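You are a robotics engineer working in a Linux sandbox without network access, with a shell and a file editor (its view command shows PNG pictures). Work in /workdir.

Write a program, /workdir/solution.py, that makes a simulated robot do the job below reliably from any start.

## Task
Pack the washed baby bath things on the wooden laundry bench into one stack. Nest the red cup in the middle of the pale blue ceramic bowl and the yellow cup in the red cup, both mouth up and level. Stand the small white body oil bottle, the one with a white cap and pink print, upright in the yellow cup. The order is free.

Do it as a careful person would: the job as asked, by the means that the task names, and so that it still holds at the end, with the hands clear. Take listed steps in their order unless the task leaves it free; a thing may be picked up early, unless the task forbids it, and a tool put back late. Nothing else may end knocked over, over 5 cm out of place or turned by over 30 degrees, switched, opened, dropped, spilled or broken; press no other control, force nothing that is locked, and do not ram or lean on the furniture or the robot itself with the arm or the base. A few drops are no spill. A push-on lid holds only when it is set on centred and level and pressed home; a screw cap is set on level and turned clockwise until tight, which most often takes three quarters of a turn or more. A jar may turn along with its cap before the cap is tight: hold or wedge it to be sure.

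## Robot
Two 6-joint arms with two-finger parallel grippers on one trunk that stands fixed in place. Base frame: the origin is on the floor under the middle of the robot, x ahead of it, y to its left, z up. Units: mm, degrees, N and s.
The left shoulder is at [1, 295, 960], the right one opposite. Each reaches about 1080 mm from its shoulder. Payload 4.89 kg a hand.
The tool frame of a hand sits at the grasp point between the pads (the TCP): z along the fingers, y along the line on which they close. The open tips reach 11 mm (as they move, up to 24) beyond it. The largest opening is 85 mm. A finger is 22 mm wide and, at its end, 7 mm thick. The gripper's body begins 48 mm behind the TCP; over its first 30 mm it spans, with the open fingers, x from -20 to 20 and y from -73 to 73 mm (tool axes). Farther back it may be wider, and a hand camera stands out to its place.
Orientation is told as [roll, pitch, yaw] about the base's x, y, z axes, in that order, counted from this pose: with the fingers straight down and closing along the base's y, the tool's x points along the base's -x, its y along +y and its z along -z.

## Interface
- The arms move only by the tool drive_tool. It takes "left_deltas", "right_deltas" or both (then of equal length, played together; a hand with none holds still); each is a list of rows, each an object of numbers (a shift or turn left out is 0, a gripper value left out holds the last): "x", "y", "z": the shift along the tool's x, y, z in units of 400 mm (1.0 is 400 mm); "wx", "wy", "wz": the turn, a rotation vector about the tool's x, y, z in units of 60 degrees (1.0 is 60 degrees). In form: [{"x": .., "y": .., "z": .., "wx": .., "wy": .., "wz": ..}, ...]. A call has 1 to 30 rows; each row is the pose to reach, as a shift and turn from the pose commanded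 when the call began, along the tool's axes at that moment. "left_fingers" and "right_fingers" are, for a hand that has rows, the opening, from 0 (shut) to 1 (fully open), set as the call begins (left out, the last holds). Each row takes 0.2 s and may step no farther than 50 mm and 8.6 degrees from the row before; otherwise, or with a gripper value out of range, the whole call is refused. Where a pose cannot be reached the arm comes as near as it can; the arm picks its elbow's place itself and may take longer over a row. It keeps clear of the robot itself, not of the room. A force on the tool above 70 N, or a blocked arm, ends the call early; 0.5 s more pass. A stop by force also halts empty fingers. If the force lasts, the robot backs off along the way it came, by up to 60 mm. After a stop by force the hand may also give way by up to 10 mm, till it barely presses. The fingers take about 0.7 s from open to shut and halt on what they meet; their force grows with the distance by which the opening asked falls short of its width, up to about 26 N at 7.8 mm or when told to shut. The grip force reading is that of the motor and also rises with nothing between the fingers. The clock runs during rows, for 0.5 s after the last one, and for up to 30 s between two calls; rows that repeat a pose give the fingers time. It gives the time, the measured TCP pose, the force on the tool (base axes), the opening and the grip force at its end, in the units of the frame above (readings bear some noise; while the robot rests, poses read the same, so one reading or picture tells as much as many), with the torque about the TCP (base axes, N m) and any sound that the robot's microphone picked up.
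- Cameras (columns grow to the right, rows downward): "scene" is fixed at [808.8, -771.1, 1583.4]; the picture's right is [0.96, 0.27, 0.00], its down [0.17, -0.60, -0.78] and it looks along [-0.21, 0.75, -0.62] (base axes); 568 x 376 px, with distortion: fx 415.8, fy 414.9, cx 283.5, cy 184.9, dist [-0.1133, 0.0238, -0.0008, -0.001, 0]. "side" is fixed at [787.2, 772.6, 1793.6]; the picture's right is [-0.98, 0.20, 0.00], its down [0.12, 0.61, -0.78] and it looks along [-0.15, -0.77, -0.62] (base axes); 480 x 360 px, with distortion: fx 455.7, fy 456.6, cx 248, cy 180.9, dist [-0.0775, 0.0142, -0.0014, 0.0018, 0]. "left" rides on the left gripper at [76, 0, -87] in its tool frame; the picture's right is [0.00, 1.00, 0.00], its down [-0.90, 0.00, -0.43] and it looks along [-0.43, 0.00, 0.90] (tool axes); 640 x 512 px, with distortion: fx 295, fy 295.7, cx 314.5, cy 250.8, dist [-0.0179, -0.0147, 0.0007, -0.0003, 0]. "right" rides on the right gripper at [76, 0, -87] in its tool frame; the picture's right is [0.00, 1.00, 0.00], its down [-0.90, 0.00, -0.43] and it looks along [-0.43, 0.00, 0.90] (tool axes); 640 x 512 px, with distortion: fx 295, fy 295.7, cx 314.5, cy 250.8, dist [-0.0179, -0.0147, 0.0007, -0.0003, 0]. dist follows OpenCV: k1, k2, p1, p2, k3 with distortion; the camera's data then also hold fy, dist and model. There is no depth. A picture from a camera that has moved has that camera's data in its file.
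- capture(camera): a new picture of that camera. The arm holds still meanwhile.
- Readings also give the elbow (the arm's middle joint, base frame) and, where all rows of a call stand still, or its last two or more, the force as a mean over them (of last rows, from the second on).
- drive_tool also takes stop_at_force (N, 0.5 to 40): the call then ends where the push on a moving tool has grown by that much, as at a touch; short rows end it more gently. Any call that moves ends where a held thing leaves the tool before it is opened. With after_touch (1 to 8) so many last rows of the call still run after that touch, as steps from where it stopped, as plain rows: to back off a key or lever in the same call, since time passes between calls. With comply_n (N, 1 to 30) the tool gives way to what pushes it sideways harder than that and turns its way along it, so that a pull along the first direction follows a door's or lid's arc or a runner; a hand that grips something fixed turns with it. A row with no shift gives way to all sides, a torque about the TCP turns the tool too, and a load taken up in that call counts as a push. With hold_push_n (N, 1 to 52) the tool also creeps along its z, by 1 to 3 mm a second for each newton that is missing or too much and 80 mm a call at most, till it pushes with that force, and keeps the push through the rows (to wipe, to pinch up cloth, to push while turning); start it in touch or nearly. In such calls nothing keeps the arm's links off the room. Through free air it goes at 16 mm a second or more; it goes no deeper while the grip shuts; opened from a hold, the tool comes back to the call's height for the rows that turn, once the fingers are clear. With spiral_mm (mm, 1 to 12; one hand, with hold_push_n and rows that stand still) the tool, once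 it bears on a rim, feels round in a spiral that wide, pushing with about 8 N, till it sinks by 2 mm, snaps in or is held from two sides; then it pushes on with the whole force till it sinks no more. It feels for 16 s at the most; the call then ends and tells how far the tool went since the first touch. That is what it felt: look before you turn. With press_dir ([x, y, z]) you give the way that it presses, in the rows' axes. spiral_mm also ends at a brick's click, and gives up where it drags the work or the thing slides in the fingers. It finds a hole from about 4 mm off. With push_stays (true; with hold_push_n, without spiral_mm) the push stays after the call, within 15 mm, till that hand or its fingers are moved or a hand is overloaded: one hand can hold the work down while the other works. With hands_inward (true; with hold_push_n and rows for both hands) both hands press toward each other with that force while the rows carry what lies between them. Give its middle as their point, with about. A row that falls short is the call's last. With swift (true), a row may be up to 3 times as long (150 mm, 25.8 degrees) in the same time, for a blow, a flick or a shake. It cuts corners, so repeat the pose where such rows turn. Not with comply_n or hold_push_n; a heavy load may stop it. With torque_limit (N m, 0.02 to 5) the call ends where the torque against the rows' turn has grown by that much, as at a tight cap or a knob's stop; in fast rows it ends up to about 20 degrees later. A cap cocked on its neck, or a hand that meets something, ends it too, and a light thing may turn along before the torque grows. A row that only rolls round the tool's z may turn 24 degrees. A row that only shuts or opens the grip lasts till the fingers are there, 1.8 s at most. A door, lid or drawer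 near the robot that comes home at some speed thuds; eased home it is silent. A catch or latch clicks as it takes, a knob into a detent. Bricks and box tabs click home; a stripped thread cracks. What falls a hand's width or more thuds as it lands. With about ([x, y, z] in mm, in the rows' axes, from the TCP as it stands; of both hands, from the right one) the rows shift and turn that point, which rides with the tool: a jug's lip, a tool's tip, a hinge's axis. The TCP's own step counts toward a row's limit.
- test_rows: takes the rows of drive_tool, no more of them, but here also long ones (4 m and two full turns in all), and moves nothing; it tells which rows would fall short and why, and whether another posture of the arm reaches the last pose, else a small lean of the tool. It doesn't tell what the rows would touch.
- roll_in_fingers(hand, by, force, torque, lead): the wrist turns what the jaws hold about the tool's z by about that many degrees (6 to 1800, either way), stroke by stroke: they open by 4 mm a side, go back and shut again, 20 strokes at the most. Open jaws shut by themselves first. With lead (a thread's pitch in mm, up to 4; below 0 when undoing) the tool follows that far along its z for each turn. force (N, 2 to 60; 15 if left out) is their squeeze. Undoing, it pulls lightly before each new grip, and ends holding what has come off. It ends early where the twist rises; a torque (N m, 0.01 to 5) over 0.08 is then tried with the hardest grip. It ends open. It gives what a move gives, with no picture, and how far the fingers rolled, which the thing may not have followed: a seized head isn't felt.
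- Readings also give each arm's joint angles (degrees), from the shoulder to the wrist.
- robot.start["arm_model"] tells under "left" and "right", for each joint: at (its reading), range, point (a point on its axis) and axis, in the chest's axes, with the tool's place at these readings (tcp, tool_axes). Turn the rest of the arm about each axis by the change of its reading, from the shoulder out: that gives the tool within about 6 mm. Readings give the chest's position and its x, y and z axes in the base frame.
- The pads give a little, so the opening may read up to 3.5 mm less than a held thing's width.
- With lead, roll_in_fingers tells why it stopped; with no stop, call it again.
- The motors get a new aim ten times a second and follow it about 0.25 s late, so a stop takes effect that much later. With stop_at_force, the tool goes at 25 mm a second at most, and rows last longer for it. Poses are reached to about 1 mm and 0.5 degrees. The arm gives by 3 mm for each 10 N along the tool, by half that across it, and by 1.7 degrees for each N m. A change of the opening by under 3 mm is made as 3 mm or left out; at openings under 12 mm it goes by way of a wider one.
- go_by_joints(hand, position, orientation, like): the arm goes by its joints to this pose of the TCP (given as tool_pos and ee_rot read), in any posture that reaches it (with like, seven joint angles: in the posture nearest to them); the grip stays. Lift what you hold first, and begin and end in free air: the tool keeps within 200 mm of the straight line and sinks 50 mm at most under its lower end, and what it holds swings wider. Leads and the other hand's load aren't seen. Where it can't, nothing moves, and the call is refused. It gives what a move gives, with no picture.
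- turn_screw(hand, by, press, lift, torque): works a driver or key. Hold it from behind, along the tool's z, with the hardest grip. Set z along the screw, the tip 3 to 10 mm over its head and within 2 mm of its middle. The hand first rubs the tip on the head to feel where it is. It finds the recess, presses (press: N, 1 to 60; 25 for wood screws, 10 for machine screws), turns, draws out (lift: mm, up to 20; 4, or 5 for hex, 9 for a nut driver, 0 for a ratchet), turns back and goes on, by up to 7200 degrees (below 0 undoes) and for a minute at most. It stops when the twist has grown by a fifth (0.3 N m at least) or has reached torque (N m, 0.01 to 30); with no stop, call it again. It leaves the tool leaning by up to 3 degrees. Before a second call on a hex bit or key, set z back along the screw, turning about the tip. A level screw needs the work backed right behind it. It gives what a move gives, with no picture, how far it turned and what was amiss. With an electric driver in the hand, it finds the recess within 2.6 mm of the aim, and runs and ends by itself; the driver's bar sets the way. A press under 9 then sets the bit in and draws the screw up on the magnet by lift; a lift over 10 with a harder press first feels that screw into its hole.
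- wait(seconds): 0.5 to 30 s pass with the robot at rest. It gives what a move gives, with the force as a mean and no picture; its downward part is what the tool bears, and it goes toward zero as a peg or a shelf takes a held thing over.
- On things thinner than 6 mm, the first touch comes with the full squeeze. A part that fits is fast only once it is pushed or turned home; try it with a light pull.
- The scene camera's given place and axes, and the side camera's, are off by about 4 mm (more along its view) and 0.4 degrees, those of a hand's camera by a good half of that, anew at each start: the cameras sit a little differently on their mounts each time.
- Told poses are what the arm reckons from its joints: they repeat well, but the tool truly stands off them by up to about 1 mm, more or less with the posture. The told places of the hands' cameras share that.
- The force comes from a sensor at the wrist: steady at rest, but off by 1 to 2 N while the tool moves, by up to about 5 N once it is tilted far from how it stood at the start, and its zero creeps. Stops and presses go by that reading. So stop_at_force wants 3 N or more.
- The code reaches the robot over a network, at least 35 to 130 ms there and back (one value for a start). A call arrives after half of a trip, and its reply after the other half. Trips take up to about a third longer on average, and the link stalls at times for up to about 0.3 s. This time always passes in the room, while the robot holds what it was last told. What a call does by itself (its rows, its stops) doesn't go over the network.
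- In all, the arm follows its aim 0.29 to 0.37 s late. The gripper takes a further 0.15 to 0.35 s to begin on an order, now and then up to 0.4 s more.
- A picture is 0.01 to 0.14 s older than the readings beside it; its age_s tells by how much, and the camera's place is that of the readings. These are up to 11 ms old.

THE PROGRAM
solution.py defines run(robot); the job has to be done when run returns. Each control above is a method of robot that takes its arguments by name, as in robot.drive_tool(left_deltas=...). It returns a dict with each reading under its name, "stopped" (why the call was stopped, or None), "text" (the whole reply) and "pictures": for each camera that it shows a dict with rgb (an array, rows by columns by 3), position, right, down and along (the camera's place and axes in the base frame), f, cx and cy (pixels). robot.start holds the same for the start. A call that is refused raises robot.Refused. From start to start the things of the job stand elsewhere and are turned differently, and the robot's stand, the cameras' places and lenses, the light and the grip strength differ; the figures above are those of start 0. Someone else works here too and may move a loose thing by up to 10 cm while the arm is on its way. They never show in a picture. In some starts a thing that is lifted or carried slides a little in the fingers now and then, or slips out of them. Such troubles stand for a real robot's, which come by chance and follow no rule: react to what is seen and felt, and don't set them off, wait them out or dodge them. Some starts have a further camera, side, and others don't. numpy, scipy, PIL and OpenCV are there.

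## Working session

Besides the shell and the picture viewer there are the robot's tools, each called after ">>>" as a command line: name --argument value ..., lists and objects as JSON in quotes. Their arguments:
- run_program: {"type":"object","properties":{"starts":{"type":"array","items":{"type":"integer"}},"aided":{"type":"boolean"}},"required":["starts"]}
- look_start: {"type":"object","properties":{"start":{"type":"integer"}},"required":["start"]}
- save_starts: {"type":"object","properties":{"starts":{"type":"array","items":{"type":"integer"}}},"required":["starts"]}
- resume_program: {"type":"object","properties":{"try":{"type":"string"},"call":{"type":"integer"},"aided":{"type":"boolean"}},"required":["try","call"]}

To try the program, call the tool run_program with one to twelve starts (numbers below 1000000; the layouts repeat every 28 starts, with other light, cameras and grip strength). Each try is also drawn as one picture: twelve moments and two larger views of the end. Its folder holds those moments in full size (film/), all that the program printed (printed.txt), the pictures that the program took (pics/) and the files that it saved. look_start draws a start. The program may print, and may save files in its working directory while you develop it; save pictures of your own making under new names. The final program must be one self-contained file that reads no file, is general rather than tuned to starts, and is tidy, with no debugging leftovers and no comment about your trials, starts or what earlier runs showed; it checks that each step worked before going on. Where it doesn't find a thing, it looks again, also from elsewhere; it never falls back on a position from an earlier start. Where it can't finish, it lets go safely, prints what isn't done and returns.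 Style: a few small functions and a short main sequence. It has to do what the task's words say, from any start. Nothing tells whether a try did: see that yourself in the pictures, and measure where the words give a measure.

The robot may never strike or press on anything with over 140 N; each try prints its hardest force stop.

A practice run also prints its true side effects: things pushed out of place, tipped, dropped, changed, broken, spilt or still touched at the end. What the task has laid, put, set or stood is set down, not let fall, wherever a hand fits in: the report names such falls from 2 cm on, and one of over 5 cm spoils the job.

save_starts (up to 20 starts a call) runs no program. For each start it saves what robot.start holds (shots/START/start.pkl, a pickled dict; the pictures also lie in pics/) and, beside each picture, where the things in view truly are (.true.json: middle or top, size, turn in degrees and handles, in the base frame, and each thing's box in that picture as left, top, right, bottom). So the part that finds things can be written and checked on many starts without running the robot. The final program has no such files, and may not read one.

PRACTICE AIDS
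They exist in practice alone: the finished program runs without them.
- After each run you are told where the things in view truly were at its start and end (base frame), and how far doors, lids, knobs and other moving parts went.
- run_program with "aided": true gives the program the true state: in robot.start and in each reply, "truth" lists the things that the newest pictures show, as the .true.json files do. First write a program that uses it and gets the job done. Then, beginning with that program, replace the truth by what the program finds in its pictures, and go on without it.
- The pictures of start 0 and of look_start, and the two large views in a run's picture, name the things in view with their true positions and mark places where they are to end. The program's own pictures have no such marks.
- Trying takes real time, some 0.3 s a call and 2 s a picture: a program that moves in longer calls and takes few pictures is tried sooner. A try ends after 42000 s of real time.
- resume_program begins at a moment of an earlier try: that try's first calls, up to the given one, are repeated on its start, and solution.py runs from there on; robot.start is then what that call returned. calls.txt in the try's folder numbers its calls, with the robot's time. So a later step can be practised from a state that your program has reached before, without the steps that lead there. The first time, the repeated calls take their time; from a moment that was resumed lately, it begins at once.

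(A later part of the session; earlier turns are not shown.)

```bash
cd /workdir; cat dev/main.py
```

```text
"""Nest the red cup in the bowl and the yellow cup in the red one, then stand the bottle in it.

Lengths are in mm and angles in degrees. A pose is [x, y, z, roll, pitch, yaw] in the base frame.
"""
from dataclasses import dataclass, replace
from functools import lru_cache
from itertools import product

import cv2
import numpy as np
from scipy import ndimage
from scipy.spatial.transform import Rotation

BOWL, RED, YELLOW, BOTTLE = STACK = ("bowl", "red cup", "yellow cup", "bottle")
SIDE = {"left": 1, "right": -1}
UP = np.array([0.0, 0.0, 1.0])
BENCH = 900.0
AREA = np.array([[500.0, -660.0], [1180.0, 580.0]])
CELL = 5.0
FLOOR_THICKNESS = 4.0
DETOUR = 40.0
ATTEMPTS = 14
CAMERA_IN_TOOL = np.array([76.0, 0.0, -87.0])

# Bodies of revolution: convex parts, each a list of (height, radius).
SHAPES = {
    BOWL: [[(0, 27), (15, 42), (30, 53), (45, 58), (61, 60)]],
    RED: [[(0, 30), (45, 37)]],
    YELLOW: [[(0, 26), (45, 32)]],
    BOTTLE: [[(0, 15), (3, 16), (64, 16), (72, 15.2), (80, 12.3), (87, 8)], [(89, 9), (110, 9)]],
}


@dataclass(frozen=True)
class Grip:
    name: str
    height: float        # place on the thing's axis that comes between the pads
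    width: float         # of the thing at that place
    depth: float         # how far the finger tips reach beyond that place
    approach: float      # opening on the way in
    release: float       # opening on the way out
    lift: float          # rise that takes the fingers clear of the thing
    pitches: tuple       # leans of the hand from the thing's axis, about the closing line
    nesting: float = -1  # largest pitch with which the hand fits into the stack
    rolls: tuple = (0,)  # leans of the hand along the closing line
    lays: bool = False   # serves only to lay a fallen thing down again, in a handier way


GRIPS = [
    Grip(RED, 45, 74, 12, 85, 77.5, 45, (0, 10, 20, 35, 45, 60), 20, rolls=(0, 9, -9)),
    Grip(YELLOW, 45, 64, 12, 80, 68, 45, (0, 10, 20, 35, 45, 60), 20),
    Grip(BOTTLE, 68, 32, 16, 62, 52, 80, (0, 15, 25, 35, 45, 55, 65, 80), 65),
    Grip(RED, 16, 67, 5, 77, 77, 70, (70, 85, 100, 115, 130), lays=True),
    Grip(YELLOW, 16, 58, 5, 70, 70, 70, (70, 85, 100, 115, 130), lays=True),
    Grip(BOTTLE, 55, 32, 6, 44, 44, 70, (60, 80, 100, 120, 135), lays=True),
    Grip(BOTTLE, 14, 32, 6, 44, 44, 70, (80, 100, 120, 135), lays=True),
]

# Freedoms of a fit, as rows of (shift, turn); a unit of turn moves a point 40 mm away by 1 mm.
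SLIDE, SWIVEL, FREE = np.eye(6)[:2], np.eye(6)[[0, 1, 5]], np.eye(6)


class Setback(Exception):
    """A step did not work; the bench has to be looked at afresh."""


# ---------------------------------------------------------------- geometry

def unit(v):
    return v / np.maximum(np.linalg.norm(v, axis=-1, keepdims=True), 1e-9)


def axes(pose):
    return Rotation.from_euler("xyz", pose[3:], degrees=True).as_matrix() * [-1, 1, -1]


def turn_of(tool_axes):
    return Rotation.from_matrix(tool_axes * [-1, 1, -1]).as_euler("xyz", degrees=True)


def raised(pose, rise):
    return pose + np.r_[rise * UP, 0, 0, 0]


def path(way, step):
    """Poses along the way points, from the second on, no more than step and 7 degrees apart."""
    poses = []
    for start, end in zip(way, way[1:]):
        count = max(np.linalg.norm((end - start)[:3]) / step, np.abs(end - start)[3:].sum() / 7)
        poses += list(np.linspace(start, end, int(count) + 2)[1:])
    return poses


@dataclass(frozen=True, eq=False)
class Thing:
    name: str
    foot: np.ndarray
    axis: np.ndarray
    score: float = 0.0

    @property
    def height(self):
        return SHAPES[self.name][-1][-1][0]

    @property
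    def radius(self):
        return max(r for _, r in SHAPES[self.name][0])

    @property
    def middle(self):
        return self.foot + self.axis * self.height / 2

    @property
    def tilt(self):
        return np.degrees(np.arccos(np.clip(self.axis[2], -1, 1)))

    @property
    def frame(self):
        heading = np.degrees(np.arctan2(self.axis[1], self.axis[0]))
        return Rotation.from_euler("yz", [self.tilt, heading], degrees=True).as_matrix()

    def rings(self, profile=None, count=48):
        turn = np.linspace(0, 2 * np.pi, count, endpoint=False)
        circle = np.c_[np.cos(turn), np.sin(turn), 0 * turn]
        local = [r * circle + h * UP for h, r in profile or sum(SHAPES[self.name], [])]
        return self.foot + np.vstack(local) @ self.frame.T

    def gap(self, points, hollow=False, wider=0.0):
        """Signed distance of points from the thing's enclosing cylinder, less its cavity if hollow."""
        along = (points - self.foot) @ self.axis
        across = np.linalg.norm(points - self.foot - along[:, None] * self.axis, axis=1)
        gap = np.maximum(across - self.radius - wider, np.abs(along - self.height / 2) - self.height / 2)
        if hollow:
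            gap = np.maximum(gap, np.interp(along, *zip(*SHAPES[self.name][0])) - 3 - across)
        return gap

    def nudged(self, step):
        axis = Rotation.from_rotvec(step[3:] / 40).apply(self.axis)
        return replace(self, foot=self.middle + step[:3] - axis * self.height / 2, axis=axis)

    def in_tool(self, pose):
        return replace(self, foot=(self.foot - pose[:3]) @ axes(pose), axis=self.axis @ axes(pose))

    def in_base(self, pose):
        return replace(self, foot=pose[:3] + axes(pose) @ self.foot, axis=axes(pose) @ self.axis)


def apart(a, b):
    return np.linalg.norm((a.middle - b.middle)[:2])


# ---------------------------------------------------------------- the shape of hand and arm

def tip_length(opening):
    return np.sqrt(56.8**2 - (37.1 - (85 - opening) / 2) ** 2) - 32


def gripper_boxes(opening):
    tip, half = tip_length(opening), opening / 2
    finger = [((-11, half, tip - 37), (11, half + 8, tip)),
              ((-7, half, tip - 33), (7, half + 15, tip - 16)),
              ((-14, half, tip - 58), (14, half + 24, tip - 33)),
              ((-20, 25, -78), (20, 63 + opening / 8.5, -45))]
    mirrored = [((a[0], -b[1], a[2]), (b[0], -a[1], b[2])) for a, b in finger]
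    return finger + mirrored + [((-30, -40, -85), (30, 40, -64))]


def box_points(low, high, spacing):
    ticks = [np.linspace(a, b, 2 + int((b - a) / spacing)) for a, b in zip(low, high)]
    points = np.stack(np.meshgrid(*ticks), -1).reshape(-1, 3)
    return points[((points == low) | (points == high)).any(1)]


@lru_cache(None)
def hand_points(opening):
    wrist, camera, back = ((-40, -40, -240), (40, 40, -85)), ((40, -22, -122), (104, 22, -78)), ((-55, -18, -120), (-33, 18, -80))
    return np.vstack([box_points(*box, 10) for box in gripper_boxes(opening)]
                     + [box_points(*box, 20) for box in (wrist, camera, back)])


def shoulder(hand):
    return np.array([60.0, 420.0 * SIDE[hand], 960.0])


def posture(hand, pose):
    """The arm's stretch, the twist of its last joint, and the places of its wrist housings."""
    x, y, z = axes(pose).T
    wrist = pose[:3] - 242 * z - shoulder(hand)
    plane = np.arctan2(wrist[1], wrist[0]) + SIDE[hand] * np.arcsin(134 / max(np.hypot(*wrist[:2]), 135))
    normal = np.array([-np.sin(plane), np.cos(plane), 0])
    inner = wrist - 100 * unit(np.cross(z, normal))
    forearm = inner + 134 * SIDE[hand] * normal
    twist = abs(np.degrees(np.arctan2(normal @ x, normal @ y))) if abs(normal @ z) < 0.88 else 180
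    return np.linalg.norm(forearm), twist, shoulder(hand) + [wrist, inner, forearm]


def reachable(hand, pose):
    stretch, twist, _ = posture(hand, pose)
    return stretch < 809 and twist < 135 and abs(pose[5]) < 170


def within_reach(hand, pose):
    inward = np.r_[unit((shoulder(hand) - pose[:3])[:2]), 0, 0, 0, 0]
    return next((p for p in pose + np.arange(0, 400, 5)[:, None] * inward if posture(hand, p)[0] < 809), pose)


# ---------------------------------------------------------------- pictures

def ramp(x, low, high):
    return np.clip((x - low) / (high - low), 0, 1)


def sample(image, pixels):
    return cv2.remap(image, pixels.astype(np.float32), None, cv2.INTER_LINEAR)


class View:
    """A picture with its camera, a mask of what is not hidden, and how like each thing its pixels are."""

    def __init__(self, picture, error=np.zeros(3)):
        self.axes = np.float32([picture["right"], picture["down"], picture["along"]])
        self.origin = np.float32(picture["position"] + error @ self.axes)
        self.focal = np.float32([picture["f"], picture.get("fy", picture["f"])])
        self.centre = np.float32([picture["cx"], picture["cy"]])
        self.dist = np.float32(picture.get("dist", [0] * 5))
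        self.rgb = cv2.GaussianBlur(picture["rgb"].astype(np.float32), (0, 0), 0.8)
        self.free = np.ones(self.rgb.shape[:2], np.float32)
        r, g, b = cv2.split(self.rgb + 1)
        self.likeness = {
            BOWL: ramp(b / r, 0.7, 0.88) * ramp(b, 40, 90),
            RED: ramp((r - g) / (r + 12), 0.36, 0.6),
            YELLOW: ramp((g - b) / (g + 12), 0.45, 0.65) * ramp(g / r, 0.58, 0.7),
            BOTTLE: ramp(b / r, 0.52, 0.9) * ramp(b, 25, 85),
        }

    def project(self, points):
        seen = np.float32(points - self.origin) @ self.axes.T
        depth = np.maximum(seen[..., 2], 1)
        x, y = seen[..., 0] / depth, seen[..., 1] / depth
        k1, k2, p1, p2, k3 = self.dist
        r = np.minimum(x * x + y * y, 2.5)
        gain = 1 + r * (k1 + r * (k2 + r * k3))
        bent = np.stack([x * gain + 2 * p1 * x * y + p2 * (r + 2 * x * x),
                         y * gain + 2 * p2 * x * y + p1 * (r + 2 * y * y)], -1)
        return np.clip(bent * self.focal + self.centre, -5000, 5000)

    def rays(self):
        pixels = np.dstack(np.indices(self.free.shape)[::-1]).astype(np.float32)
        matrix = np.vstack([np.c_[np.diag(self.focal), self.centre], UP])
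        ideal = cv2.undistortPoints(pixels.reshape(-1, 1, 2), matrix, self.dist).reshape(pixels.shape)
        return np.dstack([ideal, np.ones_like(self.free)]) @ self.axes

    def scale(self, point):
        return self.focal[0] / max((point - self.origin) @ self.axes[2], 30)

    def contrast(self, pixels, step):
        ahead, behind = sample(self.rgb, pixels + step), sample(self.rgb, pixels - step)
        return np.linalg.norm(ahead - behind, axis=2) / (np.linalg.norm(ahead + behind, axis=2) / 2 + 60)

    def hide(self, points):
        cv2.fillConvexPoly(self.free, cv2.convexHull(self.project(points).astype(np.int32)), 0)


def tool_of(picture, pose):
    return np.r_[picture["position"] - axes(pose) @ CAMERA_IN_TOOL, pose[3:]]


def mount_error(picture, pose, opening):
    """How far a hand camera sits off its told place, from the bare metal strips on the finger tips."""
    low, high, back = opening / 2 + 2.1, opening / 2 + 7.5, tip_length(opening) - 37
    marks = [((10.7, s * y, z), (0, s * way, 0))
             for s in (1, -1) for y, way in ((low, 1), (high, -1)) for z in back + np.arange(2, 22, 3)]
    marks += [((10.7, s * y, back), UP) for s in (1, -1) for y in np.linspace(low + 1, high - 1, 4)]
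    spots, inward = np.array(marks).transpose(1, 0, 2) @ axes(pose).T
    view, error = View(picture), np.zeros(3)
    grey = view.rgb.mean(2)
    for pitch in (1.0, 0.2):
        trials = error + pitch * (np.indices((17, 17, 17)).reshape(3, -1).T - 8)
        places = tool_of(picture, pose)[:3] + spots - (trials @ view.axes)[:, None]
        gap = inward * (0.3 + pitch / 2)
        contrast = (sample(grey, view.project(places + gap)) - sample(grey, view.project(places - gap))).mean(1)
        error = trials[contrast.argmax()]
    return error if contrast.max() > 25 else np.zeros(3)


# ---------------------------------------------------------------- finding things by their outlines

def outline(view, thing, nested):
    """Points on the thing's outline and their outward directions in the picture.

    Of the bowl and of a nested cup only the rim is taken, of the nested bottle what stands above it."""
    parts = SHAPES[thing.name]
    if thing.name == BOWL or (nested and thing.name != BOTTLE):
        parts = [parts[0][-1:]]
    clouds = [thing.rings(part) for part in parts]
    hulls = [cloud[cv2.convexHull(view.project(cloud), returnPoints=False)[:, 0]] for cloud in clouds]
    shadows = [view.project(hull) for hull in hulls]
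    points, normals = [], []
    for i, (hull, shadow) in enumerate(zip(hulls, shadows)):
        run = np.r_[0, np.cumsum(np.linalg.norm(shadow - np.roll(shadow, -1, 0), axis=1))]
        stops = np.linspace(0, run[-1], 30 if i else 72, endpoint=False)
        spots = np.stack([np.interp(stops, run, np.r_[c, c[0]]) for c in hull.T], -1)
        pixels = view.project(spots)
        tangent = unit(np.roll(pixels, -1, 0) - np.roll(pixels, 1, 0))
        keep = (spots - thing.foot) @ thing.axis > (44 if nested else -1)
        for other in shadows[:i] + shadows[i + 1:]:
            keep &= [cv2.pointPolygonTest(other, p, True) < -2 for p in pixels.tolist()]
        points.append(spots[keep])
        normals.append(np.c_[tangent[:, 1], -tangent[:, 0]][keep])
    return np.vstack(points), np.vstack(normals)


def edges(view, thing, nested, reach):
    """For each visible outline point and each offset across it, how surely the thing's edge runs there, and how sharply."""
    points, normals = outline(view, thing, nested)
    offsets = np.arange(-int(reach) - 3, int(reach) + 4.0)
    pixels = view.project(points)[:, None] + offsets[:, None] * normals[:, None]
    like, free = sample(view.likeness[thing.name], pixels), sample(view.free, pixels)
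    across, along = (view.contrast(pixels[:, 3:-3], way[:, None]) for way in (normals, normals[:, ::-1] * [-1, 1]))
    # The bottle's white is a poor guide, and none at all in the shade of the hand.
    trust = 1.0 if thing.name != BOTTLE else 0.5 * (view.scale(thing.middle) < 1.1)
    colour = 1 - trust * (1 - np.sqrt(np.maximum(like[:, :-6], like[:, 1:-5])))
    sure = across**2 / (across**2 + 10 * along**2 + 0.015**2) * colour * free[:, :-6] * free[:, 6:]
    sharp = sure * across / (across + 0.1) * (1 - 0.6 * trust * like[:, 6:] ** 2)
    seen = (free[:, np.abs(offsets) == 3] > 0.99).all(1)
    return points[seen], normals[seen], offsets[3:-3], sure[seen], sharp[seen]


def scored(thing, views, nested=False):
    """The thing with a score from 0 to 1 for how well the weaker three quarters of its outline show."""
    slack = 1.0 if len(views) == 1 else 2.5
    found = np.concatenate([edges(view, thing, nested, 1 + slack * view.scale(thing.middle))[3].max(1) for view in views])
    found = np.sort(found)[:len(found) * 3 // 4]
    return replace(thing, score=found.sum() / max(len(found), 20 * len(views)))


def fit(thing, views, freedom=SLIDE, nested=False, reach=8.0):
    """Draw the thing's outline onto the edges in the views, from coarse to fine."""
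    for spread in np.geomspace(reach, 0.7, 12):
        stiffness, pull = 0.3 * np.eye(len(freedom)), np.zeros(len(freedom))
        for view in views:
< truncated lines 343-574 >
... the given place."""
    turn = upright_turn(plan.load, yaw)
    turn[1] -= plan.grip.lays * np.copysign(90, turn[1])
    load = plan.load.in_base(np.r_[0, 0, 0, turn])
    return np.r_[foot - [*load.middle[:2], load.rings()[:, 2].min()], turn]


def holds(name):
    """The ways to hold the thing, and for each whether it fits into the stack."""
    for hand, grip in product(SIDE, [grip for grip in GRIPS if grip.name == name]):
        for pitch, roll in product(sorted({s * p for p in grip.pitches for s in (1, -1)}), grip.rolls):
            if not roll or abs(pitch) <= grip.nesting:
                axis = UP @ axes(np.r_[0, 0, 0, roll, pitch, 0])
                pinch = (tip_length(grip.width) - grip.depth - 0.4 * abs(roll)) * UP
                load = Thing(name, pinch - grip.height * axis, axis)
                cost = DETOUR if grip.lays else (pitch / 20) ** 2 + abs(roll) / 3
                yield Plan(hand, grip, load, cost), abs(pitch) <= grip.nesting


def target(world, plan):
    """Where the load's foot is to stand."""
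    if plan.spot is not None:
        return plan.spot
    return world.things[STACK[STACK.index(plan.load.name) - 1]].foot + FLOOR_THICKNESS * UP


def hover_rise(foot):
    return BENCH + 90 - foot[2]


def laying_cost(world, plan, pose):
    """A load is laid best with room round it and ahead of it, pointing at the robot."""
    thing = plan.load.in_base(raised(pose, 14))
    ahead = thing.middle + [90 * thing.axis + 30 * UP, 150 * thing.axis + 70 * UP]
    room = min(world.gaps(thing.rings(count=12), [thing.name]).min(), world.gaps(ahead, [thing.name]).min() - 35)
    return cramped(room) + 20 + 20 * thing.axis[:2] @ unit((thing.middle - shoulder(plan.hand))[:2])


def setting_yaw(world, plan):
    """The cost and the yaw of the best way to set the load down."""
    hand, name, foot = plan.hand, plan.load.name, target(world, plan)
    stack = world.stacked if plan.spot is None else []
    options = dict(ignore=[name] + (stack if name != BOTTLE else []), hollow=stack)
    ways = [(np.inf, 0)]
    for yaw in range(-165, 166, 15):
        pose = setting_pose(plan, foot, yaw)
        above = raised(pose, hover_rise(foot))
        if reachable(hand, pose) and reachable(hand, above):
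            cost = cramped(world.room(hand, pose, plan.grip.release, **options)) + strain(hand, above)
            ways.append((cost + (laying_cost(world, plan, pose) if plan.grip.lays else 0), yaw))
    return min(ways)


def with_pick(world, thing, plan, tried):
    """The plan with the best pose at which to take the thing; poses near those tried before cost more."""
    hand, grip, ways = plan.hand, plan.grip, [replace(plan, cost=np.inf)]
    for yaw in range(-180, 180, 10):
        tool = thing.frame @ axes(np.r_[0, 0, 0, upright_turn(plan.load, yaw)])
        if tool[2, 2] > -0.4 or abs(tool[2, 1]) > 0.3:
            continue
        pose = grasp_pose(thing, plan, turn_of(tool))
        way = [raised(pose, rise) for rise in (0, 18, grip.lift)]
        if all(reachable(hand, p) for p in way):
            room = min(world.room(hand, p, grip.approach, ignore=[thing.name], hollow=world.stacked) for p in way)
            repeats = sum(old.hand == hand and np.abs(old.pose - pose).max() < 25 for old in tried)
            ways.append(replace(plan, cost=plan.cost + cramped(room) + strain(hand, way[-1]) + 15 * repeats, pose=pose))
    return min(ways, key=lambda way: way.cost)


def plan_transfer(world, thing, tried):
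    """The best way to bring the thing into the stack, or first onto a handier spot on the bench."""
    spots = [spot for spot in world.free_spots(thing) if thing.tilt > 10 or np.linalg.norm(spot - thing.foot) > 80]
    options = []
    for hold, nests in holds(thing.name):
        plan = with_pick(world, thing, hold, tried)
        options += [plan] * nests + [replace(plan, cost=plan.cost + DETOUR + i, spot=spot) for i, spot in enumerate(spots)]
    chosen, lowest = None, np.inf
    for plan in sorted(options, key=lambda plan: plan.cost):
        if plan.cost < lowest and (cost := plan.cost + setting_yaw(world, plan)[0]) < lowest:
            chosen, lowest = plan, cost
    if chosen is None:
        raise Setback(f"there is no room to take the {thing.name}")
    return chosen


def route(world, hand, start, goal, opening, load):
    """Poses that lead to the goal, as low over the bench as leaves good room."""
    margin, options = (50, {}) if load is None else (25, dict(ignore=[load.name], wider=60))
    routes = []
    for level in np.arange(BENCH + (170 if load is None else 90), BENCH + 340, 20):
        way = [start] + [raised(p, max(level - p[2], 0)) for p in (start, goal)] + [goal]
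        poses = [within_reach(hand, pose) for pose in path(way, 28)]
        lack = np.array([max(margin - world.room(hand, p, opening, load, **options), 0) for p in poses])
        routes.append(((lack**2).sum() + 2 * level, poses))
    return min(routes, key=lambda route: route[0])[1]


# ---------------------------------------------------------------- driving the robot

class Arms:
    """The robot's controls in terms of poses, and the plan of the thing that is held."""

    def __init__(self, robot):
        self.robot, self.readings, self.held = robot, robot.start, None
        self.errors = {hand: mount_error(self.picture(hand), self.pose(hand), self.opening(hand)) for hand in SIDE}

    def pose(self, hand):
        return np.r_[self.readings[hand + "_tool_pos"], self.readings[hand + "_ee_rot"]]

    def opening(self, hand):
        return self.readings[hand + "_opening"]

    def picture(self, camera):
        return self.robot.capture(camera=camera)["pictures"][camera]

    def look(self, hand):
        picture = self.picture(hand)
        view, tool = View(picture, self.errors[hand]), tool_of(picture, self.pose(hand))
        for box in gripper_boxes(self.opening(hand)):
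            view.hide(tool[:3] + box_points(*box, 15) @ axes(tool).T)
        return view

    def drive(self, hand, poses, **options):
        start = self.pose(hand)
        rows = []
        for pose in poses:
            shift = (pose - start)[:3] @ axes(start) / 400
            turn = Rotation.from_matrix(axes(start).T @ axes(pose)).as_rotvec(degrees=True) / 60
            rows.append(dict(zip(("x", "y", "z", "wx", "wy", "wz"), np.r_[shift, turn].tolist())))
        self.readings = self.robot.drive_tool(**{hand + "_deltas": rows}, **options)
        if self.held and self.opening(self.held.hand) < self.held.grip.width - 7.5:
            name, self.held = self.held.load.name, None
            raise Setback(f"the {name} slipped out of the fingers")

    def follow(self, hand, poses, **options):
        """Go through the poses; False if something stopped the hand or it fell short."""
        for first in range(0, len(poses), 28):
            rows = poses[first:first + 28]
            self.drive(hand, rows + rows[-1:], **options)
            miss = np.abs(self.pose(hand) - rows[-1])
            if self.readings["stopped"] or miss[:3].max() > 8 or miss[3:].max() > 3:
                return False
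        return True

    def move(self, hand, *way, **options):
        poses = [within_reach(hand, pose) for pose in path([self.pose(hand), *way], 30)]
        if not self.follow(hand, poses, **options):
            raise Setback(f"the {hand} hand did not get where it was sent")

    def fingers(self, hand, opening):
        self.drive(hand, [self.pose(hand)] * 6, **{hand + "_fingers": opening / 85})

    def travel(self, world, hand, goal):
        opening, load = round(min(self.opening(hand), 85)), self.held and self.held.load
        self.move(hand, *route(world, hand, self.pose(hand), goal, opening, load))

    def park(self, hand):
        """Let go of anything, rise straight out of the things, and go back beside the robot."""
        if self.readings[hand + "_finger_force"] > 3:
            self.fingers(hand, min(self.opening(hand) + 10, 85))
        rest, pose = np.array([430, 480 * SIDE[hand], BENCH + 300, 0, 0, 0.0]), self.pose(hand)
        if np.abs(pose - rest).max() > 5:
            self.move(hand, raised(pose, max(BENCH + 260 - pose[2], 0)), rest)
        if self.opening(hand) < 84:
            self.fingers(hand, 85)


# ---------------------------------------------------------------- the steps of the job

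def survey(arms, attempt, trails):
    """Look over the bench with both hands, from other places at each attempt."""
    dx, dy, dz = [(0, 0, 0), (0, -60, -20), (-30, 70, 0), (50, 0, -70)][attempt % 4]
    sets = []
    for hand, y in (("left", 70), ("right", -200)):
        views = []
        for ahead, aside in ((-30, 70), (0, 0), (65, 30)):
            pose = np.array([675 + dx + ahead, y + dy + aside * SIDE[hand], BENCH + 360 + dz, 0, -15, 0.0])
            arms.move(hand, pose)
            views.append(arms.look(hand))
        arms.park(hand)
        sets.append(views)
    views = [view for first, _, last in sets for view in (first, last)]
    stack, loose = find_all(views, trails)
    (left, by_left), (right, by_right) = [(middle, surface(middle, [first, last])) for first, middle, last in sets]
    points = np.vstack([confirmed(by_left, right, by_right), confirmed(by_right, left, by_left)])
    return World(views, stack, loose, points)


def sight(world, thing, view):
    """The thing's place by a look from close by, which has to bear out where it was thought to be."""
    upright = thing.tilt < 1
    freedom = SLIDE if upright else SWIVEL
    seen = fit(thing, [view], freedom, reach=5)
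    if seen.score < (0.35 if upright and thing.name != BOTTLE else 0.53) or apart(seen, thing) > 14:
        raise Setback(f"the {thing.name} is not where it was")
    return fit(seen, [view] + world.views, freedom, reach=3) if thing.name == BOTTLE else seen


def pick(arms, world, thing, plan):
    hand, grip = plan.hand, plan.grip
    arms.fingers(hand, grip.approach)
    arms.travel(world, hand, raised(plan.pose, grip.lift))
    thing = sight(world, thing, arms.look(hand))
    pose = grasp_pose(thing, plan, plan.pose[3:])
    arms.move(hand, raised(pose, grip.lift - 15), pose, stop_at_force=6)
    if thing.tilt < 1 and apart(sight(world, thing, arms.look(hand)), thing) > 5:
        raise Setback(f"the {thing.name} is not between the fingers")
    arms.fingers(hand, grip.width - 10)
    if not -6 < arms.opening(hand) - grip.width < 3:
        raise Setback(f"the fingers did not close on the {thing.name}")
    arms.held = replace(plan, pose=pose)
    arms.move(hand, raised(pose, grip.lift))


def watch_load(arms, view):
    """Follow a slide of the load in the fingers, and mask the load in the view."""
    pose = arms.pose(arms.held.hand)
    x, y, z = axes(pose).T
    freedom = np.array([[*x, 0, 0, 0], [*z, 0, 0, 0], [0, 0, 0, *y]])
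    still = scored(arms.held.load.in_base(pose), [view])
    slid = best([fit(replace(still, foot=still.foot + rise * UP), [view], freedom, reach=4) for rise in (7, 0, -7, -14)], 1)[0]
    if slid.score > max(1.25 * still.score, 0.3):
        arms.held = replace(arms.held, load=slid.in_tool(pose))
    view.hide(arms.held.load.in_base(pose).rings())


def watch_stack(world, view):
    """Bring the places of the bowl and of what is nested in it up to date."""
    bowl = fit(world.things[BOWL], [view], reach=5)
    if bowl.score < 0.62:
        bowl = find_bowl([view], around([bowl.foot], 130))
    stack = find_stack(bowl, [view], world.stacked)
    world.things.update({thing.name: thing for thing in stack})
    if len(stack) < len(world.stacked):
        raise Setback(f"the {STACK[len(stack)]} is not seated in the {stack[-1].name}")


def lower(arms, pose):
    """Lower the load gently towards the pose; True if it came to bear at about that height."""
    hand = arms.held.hand
    start, near = arms.pose(hand), raised(pose, 20)
    rows = path([start, raised(pose, start[2] - pose[2]), near], 10) + path([near, raised(pose, -10)], 2)
    arms.follow(hand, rows, stop_at_force=4)
    return bool(arms.readings["stopped"]) and arms.pose(hand)[2] - pose[2] < 19


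def release(arms):
    plan, arms.held = arms.held, None
    arms.fingers(plan.hand, plan.grip.release)
    arms.move(plan.hand, raised(arms.pose(plan.hand), 80))


def place(arms, world):
    """Carry the load over its place, aim by sight and set it down."""
    hand, name, yaw = arms.held.hand, arms.held.load.name, None
    for _ in range(6):
        if yaw is None:
            cost, yaw = setting_yaw(world, arms.held)
            if not np.isfinite(cost):
                raise Setback(f"there is no room to set the {name} down")
        foot = target(world, arms.held)
        aim = setting_pose(arms.held, foot, yaw)
        arms.travel(world, hand, raised(aim, hover_rise(foot)))
        view = arms.look(hand)
        watch_load(arms, view)
        if arms.held.spot is None:
            watch_stack(world, view)
        pose = setting_pose(arms.held, target(world, arms.held), yaw)
        shift = np.abs(pose - aim).max()
        if shift > 15:
            yaw = None
        elif shift < 4:
            if lower(arms, pose):
                return release(arms)
            arms.move(hand, raised(pose, hover_rise(foot)))
    raise Setback(f"the {name} would not go into its place")


def build(arms, world, tried, trails):
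    """Add the missing things to the stack, as far as can be done without a fresh survey."""
    for name in STACK[len(world.stacked):]:
        if name not in world.things:
            raise Setback(f"the {name} is not to be seen")
        plan = plan_transfer(world, world.things[name], tried)
        tried.append(plan)
        arms.park("left" if plan.hand == "right" else "right")
        pick(arms, world, world.things[name], plan)
        trails[name] = [world.things[name].middle, target(world, plan)]
        place(arms, world)
        if plan.spot is not None:
            return
        world.stacked.append(name)
        watch_stack(world, arms.look(plan.hand))


def withdraw(arms, world):
    """Put whatever is still held back where it was taken, and take both hands away."""
    if arms.held:
        arms.travel(world, arms.held.hand, raised(arms.held.pose, arms.held.grip.lift))
        lower(arms, arms.held.pose)
        release(arms)
    for hand in SIDE:
        arms.park(hand)


def run(robot):
    arms, world, tried, trails, missing = Arms(robot), None, [], {}, STACK[1:]
    for attempt in range(ATTEMPTS):
        try:
            withdraw(arms, world)
            world = survey(arms, attempt, trails)
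            missing = STACK[len(world.stacked):]
            if not missing:
                print("The stack is complete.")
                return
            if attempt < ATTEMPTS - 2:
                build(arms, world, tried, trails)
        except (Setback, robot.Refused) as trouble:
            print(f"Looking again: {trouble}.")
    print(f"Not done: at the last look the stack still lacked the {', the '.join(missing)}.")
```

```bash
cd /workdir; cat dev/harness.py; cat dev/rp.py; ls runs/015_start163 | head -100; cat runs/015_start163/log.txt | cut -c1-260 | head -120
```

```text
# ======== dev harness
import pickle, time, traceback
_log = open('log.txt', 'w'); _T = {}; _prev = {}
def _p(*a): print(*a, file=_log, flush=True)
def _r(x, n=1): return np.round(np.asarray(x, float), n).tolist()
def _truth(L):
    for t in L.get('truth') or []:
        n = t['name']
        if n == 'stacking cup': n = RED if max(t['size']) > 70 else YELLOW
        n = {'rinse bowl': BOWL, 'travel bottle': BOTTLE}.get(n, n)
        if 'centre' in t and (n in STACK or n == 'travel bottle cap'): _T[n] = t
    for n in STACK:
        if n in _T:
            v = _T[n]['centre'] + [_T[n]['tilt']]
            if n in _prev and np.abs(np.subtract(v, _prev[n])).max() > 1: _p('          *', n, v)
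            _prev[n] = v
def _d(t):
    if t is None: return None
    e = _r((t.middle - _T[t.name]['centre']) - (2.5 * t.axis if t.name == BOTTLE else 0)) if t.name in _T else ''
    return f'{t.name}@{_r(t.middle, 0)} tilt {t.tilt:.0f} sc {t.score:.2f} err {e}'
class _Proxy:
    def __init__(s, r): s.r = r; s.start = s.last = r.start; s.Refused = r.Refused; s.n = 0; s.k = 0; _truth(r.start)
    def __getattr__(s, name):
        def call(**a):
            s.n += 1
            if s.n > 700: raise RuntimeError('budget')
            L = getattr(s.r, name)(**a)
            if name == 'capture':
                _truth(L); c = a['camera']; pic = dict(L['pictures'][c]); pic['rgb'] = cv2.imencode('.png', pic['rgb'])[1]
                pickle.dump(dict(pic=pic, state={k: v for k, v in s.last.items() if k not in ('pictures', 'truth')}, truth=dict(_T)), open(f'snap{s.k:02d}_{c}.pkl', 'wb')); _p(f'   {s.n} snap{s.k:02d}', c); s.k += 1
            else:
                s.last = L; h = 'left' if 'left_deltas' in a else 'right'
                _p(f'   {s.n} t{L["t"]:.0f}', h, L[h + '_tool_pos'], L[h + '_ee_rot'], 'Fz', L[h + '_force'][2], 'open', L[h + '_opening'], L[h + '_finger_force'], (L['stopped'] or '')[:110], [L[k] for k in L if 'sound' in k] or '')
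                _truth(L)
            return L
        return call
def _wrap(name, show):
    f = globals()[name]
    def g(*a, **k):
        try: o = f(*a, **k)
        except Setback as e: _p('!!', name, e); raise
        _p(name, show(o, *a)); return o
    globals()[name] = g
_wrap('survey', lambda w, *a: (w.stacked, [_d(t) for t in w.things.values()]))
_wrap('plan_transfer', lambda p, w, t, *a: (t.name, p.hand, _r(p.cost), _r(p.pose, 0), p.spot, 'grip', p.grip.height, _r(upright_turn(p.load, 0)[1], 0), 'room', _r(w.room(p.hand, p.pose, p.grip.approach, ignore=[t.name], hollow=w.stacked))))
_wrap('sight', lambda t, *a: _d(t))
_wrap('watch_load', lambda o, arms, *a: _d(arms.held.load.in_base(arms.pose(arms.held.hand))))
_wrap('watch_stack', lambda o, w, *a: [_d(w.things[n]) for n in w.stacked])
_wrap('lower', lambda o, arms, pose: (bool(o), _r(arms.pose(arms.held.hand)[2] - pose[2]), _r(pose)))
_wrap('mount_error', lambda o, *a: _r(o))
_wrap('pick', lambda *a: '')
_wrap('place', lambda *a: '')
_run = run
def run(robot):
    t = time.time()
    try: _run(_Proxy(robot))
    except Exception: traceback.print_exc()
    import resource; _p('real', round(time.time() - t), 'MB', resource.getrusage(0).ru_maxrss // 1024)
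import glob,pickle,numpy as np,cv2,re,ast,importlib,sys
import main as S
def snap(run,i):
    f=glob.glob(f'/workdir/runs/{run}/snap{i:02d}_*.pkl')[0]; d=pickle.load(open(f,'rb')); d['pic']['rgb']=cv2.imdecode(d['pic']['rgb'],1); d['cam']=f.split('_')[-1][:-4]; return d
def errors(run): return dict(zip(('left','right'),[np.array(ast.literal_eval(x)) for x in re.findall(r'mount_error (.*)',open(f'/workdir/runs/{run}/log.txt').read())]))
def view(run,i):
    d=snap(run,i); c=d['cam']; L=d['state']
    if c not in S.SIDE: return S.View(d['pic'])
    p=np.r_[L[c+'_tool_pos'],L[c+'_ee_rot']]; v=S.View(d['pic'],errors(run)[c]); t=S.tool_of(d['pic'],p)
    for b in S.gripper_boxes(L[c+'_opening']): v.hide(t[:3]+S.box_points(*b,15)@S.axes(t).T)
    v.truth=d['truth']; v.pose=p; v.hand=c; return v
def surveys(run):
    out=[]; last=[]
    for l in open(f'/workdir/runs/{run}/log.txt'):
        m=re.search(r'snap(\d+)',l)
        if m: last.append(int(m[1]))
        if l.startswith(('survey','!! survey the bowl')): out.append(last[-6:])
    return out
def mapimg(W,z=3):
    H=(W.field<0).sum(2)*5; im=cv2.applyColorMap(np.clip(H*1.1,0,255).astype(np.uint8),cv2.COLORMAP_TURBO); im[H==0]=0; im[W.bare]=90; im=cv2.resize(im,None,fx=z,fy=z,interpolation=0)
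    px=lambda p: tuple((((p[:2]-S.AREA[0])/5*z)[::-1]).astype(int).tolist())
    for x in W.things.values(): cv2.circle(im,px(x.middle),int(x.radius*z/5),(255,255,255),1)
    return im,px
def mont(ims,nc,name='m1.png'):
    H=max(i.shape[0] for i in ims);W=max(i.shape[1] for i in ims); ims=[np.pad(i,((0,H-i.shape[0]),(0,W-i.shape[1]),(0,0))) for i in ims]
    while len(ims)%nc: ims.append(ims[0]*0)
    cv2.imwrite('/workdir/dev/'+name,np.vstack([np.hstack(ims[i:i+nc]) for i in range(0,len(ims),nc)]))
def bgr(v): return v.rgb.astype(np.uint8)[...,::-1].copy()
if __name__=='__main__':
    mont([snap(sys.argv[1],int(i))['pic']['rgb'][...,::-1] for i in sys.argv[2].split(',')],3)
calls.txt
film
film.png
log.txt
pics
printed.txt
snap00_left.pkl
snap01_right.pkl
snap02_left.pkl
snap03_left.pkl
snap04_left.pkl
snap05_right.pkl
snap06_right.pkl
snap07_right.pkl
snap08_right.pkl
snap09_right.pkl
snap100_right.pkl
snap101_left.pkl
snap102_left.pkl
snap103_left.pkl
snap104_right.pkl
snap105_right.pkl
snap106_right.pkl
snap107_left.pkl
snap108_left.pkl
snap109_left.pkl
snap10_right.pkl
snap110_right.pkl
snap111_right.pkl
snap112_right.pkl
snap11_right.pkl
snap12_right.pkl
snap13_left.pkl
snap14_left.pkl
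snap15_left.pkl
snap16_right.pkl
snap17_right.pkl
snap18_right.pkl
snap19_right.pkl
snap20_right.pkl
snap21_left.pkl
snap22_left.pkl
snap23_left.pkl
snap24_right.pkl
snap25_right.pkl
snap26_right.pkl
snap27_right.pkl
snap28_right.pkl
snap29_left.pkl
snap30_left.pkl
snap31_left.pkl
snap32_right.pkl
snap33_right.pkl
snap34_right.pkl
snap35_right.pkl
snap36_right.pkl
snap37_left.pkl
snap38_left.pkl
snap39_left.pkl
snap40_right.pkl
snap41_right.pkl
snap42_right.pkl
snap43_right.pkl
snap44_right.pkl
snap45_left.pkl
snap46_left.pkl
snap47_left.pkl
snap48_right.pkl
snap49_right.pkl
snap50_right.pkl
snap51_right.pkl
snap52_right.pkl
snap53_right.pkl
snap54_left.pkl
snap55_left.pkl
snap56_left.pkl
snap57_right.pkl
snap58_right.pkl
snap59_right.pkl
snap60_right.pkl
snap61_right.pkl
snap62_left.pkl
snap63_left.pkl
snap64_left.pkl
snap65_right.pkl
snap66_right.pkl
snap67_right.pkl
snap68_right.pkl
snap69_right.pkl
snap70_left.pkl
snap71_left.pkl
snap72_left.pkl
snap73_right.pkl
snap74_right.pkl
snap75_right.pkl
snap76_right.pkl
snap77_right.pkl
snap78_left.pkl
snap79_left.pkl
snap80_left.pkl
   1 snap00 left
mount_error [0.0, 1.4, 6.2]
   2 snap01 right
mount_error [-2.8, 2.6, 7.8]
   3 t2 left [430.1, 479.7, 1200.0] [0.1, 0.0, -0.1] Fz -0.3 open 85.2 0.0  
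   4 t4 right [430.3, -479.5, 1199.6] [-0.1, -0.1, 0.0] Fz 0.5 open 85.2 0.0  
   5 t8 left [646.0, 140.3, 1260.7] [-0.1, -15.1, 0.1] Fz -0.3 open 85.2 0.0  
   6 snap02 left
   7 t9 left [675.5, 70.9, 1259.9] [-0.1, -15.1, 0.1] Fz -0.1 open 85.2 0.1  
   8 snap03 left
   9 t11 left [739.5, 99.9, 1260.4] [-0.1, -14.9, 0.1] Fz 0.1 open 85.2 0.1  
   10 snap04 left
   11 t16 left [430.9, 480.3, 1201.0] [0.1, -0.1, 0.0] Fz -0.3 open 85.2 0.0  
   12 t19 right [645.0, -270.5, 1260.2] [0.3, -14.9, -0.2] Fz 0.3 open 85.2 0.1  
   13 snap05 right
   14 t20 right [675.0, -200.4, 1260.1] [-0.2, -15.1, 0.4] Fz 0.7 open 85.2 0.0  
   15 snap06 right
   16 t22 right [739.7, -230.4, 1259.1] [0.2, -14.8, -0.2] Fz 0.5 open 85.2 0.0  
   17 snap07 right
   18 t26 right [429.4, -478.9, 1200.7] [-0.1, 0.0, -0.1] Fz 0.0 open 85.2 0.0  
survey (['bowl'], ['bowl@[692.0, -144.0, 930.0] tilt 0 sc 0.84 err [1.7, -3.4, 0.5]', 'bottle@[884.0, -301.0, 955.0] tilt 0 sc 0.66 err [-1.6, -2.9, 0.5]', 'yellow cup@[715.0, -364.0, 922.0] tilt 0 sc 0.85 err [5.9, -2.7, -0.5]', 'red cup@[888.0, -84.0, 922.0]
plan_transfer ('red cup', 'right', 2.4, [887.0, -84.0, 948.0, 0.0, -20.0, 0.0], None, 'grip', 45, -20.0, 'room', 18.9)
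   19 t45 right [429.5, -478.8, 1200.7] [-0.2, 0.0, -0.1] Fz 0.2 open 85.2 0.1  
   20 t51 right [887.9, -83.5, 994.9] [0.2, -20.2, -0.2] Fz 1.3 open 85.2 0.0  
   21 snap08 right
sight red cup@[891.0, -82.0, 922.0] tilt 0 sc 0.82 err [5.5, -4.3, -0.5]
   22 t54 right [890.2, -81.9, 947.8] [-0.1, -19.8, 0.0] Fz 1.0 open 85.2 0.1  
   23 snap09 right
sight red cup@[891.0, -82.0, 922.0] tilt 0 sc 0.64 err [4.9, -4.2, -0.5]
   24 t57 right [890.2, -81.9, 948.1] [-0.1, -19.8, 0.0] Fz 1.1 open 71.2 22.3  
          * red cup [886.0, -82.0, 923.0, 0]
   25 t58 right [890.4, -82.5, 992.9] [-0.1, -19.8, 0.0] Fz 0.1 open 71.2 22.9  
          * red cup [887.0, -82.0, 967.0, 0]
pick 
   26 t61 right [690.8, -145.7, 1036.3] [0.1, -20.5, 15.0] Fz 0.3 open 71.2 22.4  
          * red cup [687.0, -146.0, 1011.0, 1]
   27 snap10 right
watch_load red cup@[696.0, -144.0, 1005.0] tilt 5 sc 0.67 err [9.3, 1.8, -6.1]
watch_stack ['bowl@[697.0, -142.0, 930.0] tilt 0 sc 0.63 err [6.7, -1.1, 0.5]']
   28 t63 right [693.1, -142.5, 1044.3] [-0.1, -15.6, 15.1] Fz 0.6 open 71.2 22.3  
          * red cup [688.0, -144.0, 1019.0, 4]
   29 snap11 right
watch_load red cup@[696.0, -142.0, 1013.0] tilt 0 sc 0.67 err [8.0, 2.2, -6.5]
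watch_stack ['bowl@[697.0, -142.0, 930.0] tilt 0 sc 0.68 err [6.6, -1.5, 0.5]']
   30 t70 right [693.7, -143.9, 953.0] [0.3, -15.4, 15.0] Fz 2.1 open 70.0 21.7 stopped in row 25 (right hand): the force on the tool changed by as much as was asked; the commanded pose now  
          * red cup [689.0, -143.0, 929.0, 5]
lower (True, -5.3, [693.7, -143.3, 958.3, 0.0, -15.6, 15.0])
   31 t72 right [693.6, -143.8, 952.9] [0.3, -15.4, 14.9] Fz 1.1 open 77.5 0.0  
          * bowl [692.0, -144.0, 930.0, 0]
          * red cup [689.0, -146.0, 927.0, 0]
   32 t74 right [693.9, -143.9, 1032.9] [0.3, -15.4, 15.0] Fz 0.4 open 78.0 0.1  
place 
   33 snap12 right
!! watch_stack the bowl is not to be seen
   34 t79 right [428.8, -479.2, 1199.8] [-0.1, -0.1, 0.1] Fz 0.5 open 78.0 0.1  
   35 t82 right [429.0, -479.3, 1199.7] [-0.1, -0.1, 0.1] Fz 0.3 open 85.2 0.0  
   36 t86 left [644.7, 79.7, 1240.4] [0.0, -14.9, -0.2] Fz 0.2 open 85.2 0.1  
   37 snap13 left
   38 t87 left [675.0, 10.3, 1239.8] [0.1, -15.0, 0.2] Fz 0.2 open 85.2 0.1  
   39 snap14 left
   40 t89 left [740.5, 40.2, 1239.2] [0.1, -15.0, -0.1] Fz 0.1 open 85.2 0.1  
   41 snap15 left
   42 t94 left [429.6, 479.1, 1198.6] [-0.4, -0.3, -0.1] Fz 0.0 open 85.2 0.1  
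   43 t97 right [645.4, -330.1, 1239.7] [0.0, -14.8, -0.2] Fz 0.8 open 85.2 0.0  
   44 snap16 right
   45 t98 right [675.3, -260.2, 1240.4] [0.3, -15.1, 0.2] Fz 0.9 open 85.2 0.1  
   46 snap17 right
   47 t100 right [740.0, -291.2, 1239.6] [-0.5, -15.0, -0.1] Fz 1.0 open 85.2 0.0  
   48 snap18 right
   49 t104 right [429.4, -479.1, 1199.2] [0.2, -0.4, 0.1] Fz 0.5 open 85.2 0.1  
survey (['bowl', 'red cup'], ['bowl@[691.0, -146.0, 930.0] tilt 0 sc 0.77 err [-1.0, -2.2, 0.5]', 'red cup@[693.0, -152.0, 926.0] tilt 0 sc 0.80 err [4.3, -5.6, -0.5]', 'bottle@[886.0, -303.0, 955.0] tilt 0 sc 0.67 err [0.5, -4.5, 0.5]', 'yellow cup@[714.0, -3
plan_transfer ('yellow cup', 'right', 0.0, [714.0, -365.0, 951.0, 0.0, 0.0, -10.0], None, 'grip', 45, 0.0, 'room', 40.6)
   50 t117 right [429.6, -479.1, 1199.1] [0.2, -0.4, 0.1] Fz 0.3 open 80.4 0.1  
   51 t122 right [713.7, -365.7, 994.8] [0.2, 0.2, -10.1] Fz 0.8 open 80.4 0.1  
   52 snap19 right
sight yellow cup@[711.0, -366.0, 922.0] tilt 0 sc 0.67 err [2.1, -4.7, -0.5]
   53 t124 right [710.8, -365.4, 951.7] [-0.1, -0.1, -10.1] Fz 0.7 open 80.4 0.0  
   54 snap20 right
!! sight the yellow cup is not where it was
!! pick the yellow cup is not where it was
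   55 t129 right [431.3, -480.0, 1200.4] [0.0, 0.0, -0.2] Fz 0.8 open 80.4 0.1  
   56 t131 right [431.4, -480.0, 1200.4] [0.0, 0.1, 0.3] Fz 0.5 open 85.2 0.0  
   57 t135 left [616.3, 210.2, 1259.6] [-0.1, -14.8, 0.0] Fz 0.1 open 85.2 0.0  
   58 snap21 left
   59 t136 left [644.4, 140.3, 1259.4] [0.4, -15.1, -0.1] Fz 0.5 open 85.2 0.1  
   60 snap22 left
   61 t138 left [710.2, 170.1, 1259.6] [0.0, -14.8, -0.1] Fz 0.3 open 85.2 0.1  
   62 snap23 left
   63 t142 left [428.8, 478.1, 1198.2] [-0.1, -0.1, 0.2] Fz 0.4 open 85.2 0.0  
   64 t146 right [616.1, -201.0, 1259.5] [-0.2, -14.7, -0.2] Fz 0.4 open 85.2 0.0  
   65 snap24 right
   66 t147 right [644.8, -129.5, 1260.6] [0.2, -15.0, -0.3] Fz 0.4 open 85.2 0.0  
   67 snap25 right
   68 t149 right [710.3, -160.8, 1260.1] [-0.1, -15.2, 0.4] Fz 0.9 open 85.2 0.1  
   69 snap26 right
   70 t153 right [429.9, -479.0, 1199.9] [0.3, 0.0, -0.1] Fz 0.5 open 85.2 0.1  
survey (['bowl', 'red cup'], ['bowl@[695.0, -149.0, 930.0] tilt 0 sc 0.85 err [3.5, -5.0, 0.5]', 'red cup@[692.0, -150.0, 926.0] tilt 0 sc 0.82 err [3.5, -4.3, -0.5]', 'bottle@[884.0, -299.0, 955.0] tilt 0 sc 0.62 err [-2.3, -1.5, 0.5]', 'yellow cup@[714.0, -3
plan_transfer ('yellow cup', 'right', 0.2, [714.0, -363.0, 951.0, 0.0, 0.0, 20.0], None, 'grip', 45, 0.0, 'room', 22.8)
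   71 t167 right [429.9, -478.9, 1200.0] [0.2, 0.0, -0.1] Fz 0.4 open 80.4 0.0  
   72 t171 right [713.8, -363.6, 995.9] [0.0, -0.1, 20.0] Fz 0.7 open 80.4 0.1  
   73 snap27 right
sight yellow cup@[713.0, -364.0, 922.0] tilt 0 sc 0.70 err [4.2, -2.7, -0.5]
   74 t174 right [712.9, -363.5, 950.9] [0.0, 0.0, 20.0] Fz 0.7 open 80.4 0.1  
   75 snap28 right
!! sight the yellow cup is not where it was
!! pick the yellow cup is not where it was
   76 t178 right [430.7, -479.3, 1200.5] [-0.3, 0.0, 0.2] Fz 0.4 open 80.4 0.1  
   77 t181 right [430.7, -479.3, 1200.5] [-0.3, 0.1, 0.2] Fz 0.5 open 85.2 0.0  
   78 t185 left [695.6, 140.1, 1191.5] [-0.1, -15.0, 0.0] Fz 0.6 open 85.2 0.0  
   79 snap29 left
   80 t186 left [725.2, 70.5, 1190.4] [-0.1, -15.0, 0.0] Fz 0.3 open 85.2 0.1  
   81 snap30 left
   82 t188 left [790.3, 100.1, 1190.2] [-0.1, -15.0, 0.0] Fz 0.7 open 85.2 0.1  
   83 snap31 left
   84 t193 left [428.2, 479.2, 1199.9] [0.0, -0.3, 0.0] Fz 0.2 open 85.2 0.1  
   85 t196 right [695.7, -271.3, 1191.0] [0.0, -14.8, -0.1] Fz 0.9 open 85.2 0.0  
   86 snap32 right
   87 t198 right [724.9, -199.9, 1190.2] [0.0, -15.3, -0.1] Fz 0.5 open 85.2 0.0  
   88 snap33 right
   89 t199 right [789.8, -230.1, 1190.1] [0.3, -15.0, -0.2] Fz 1.0 open 85.2 0.1  
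```

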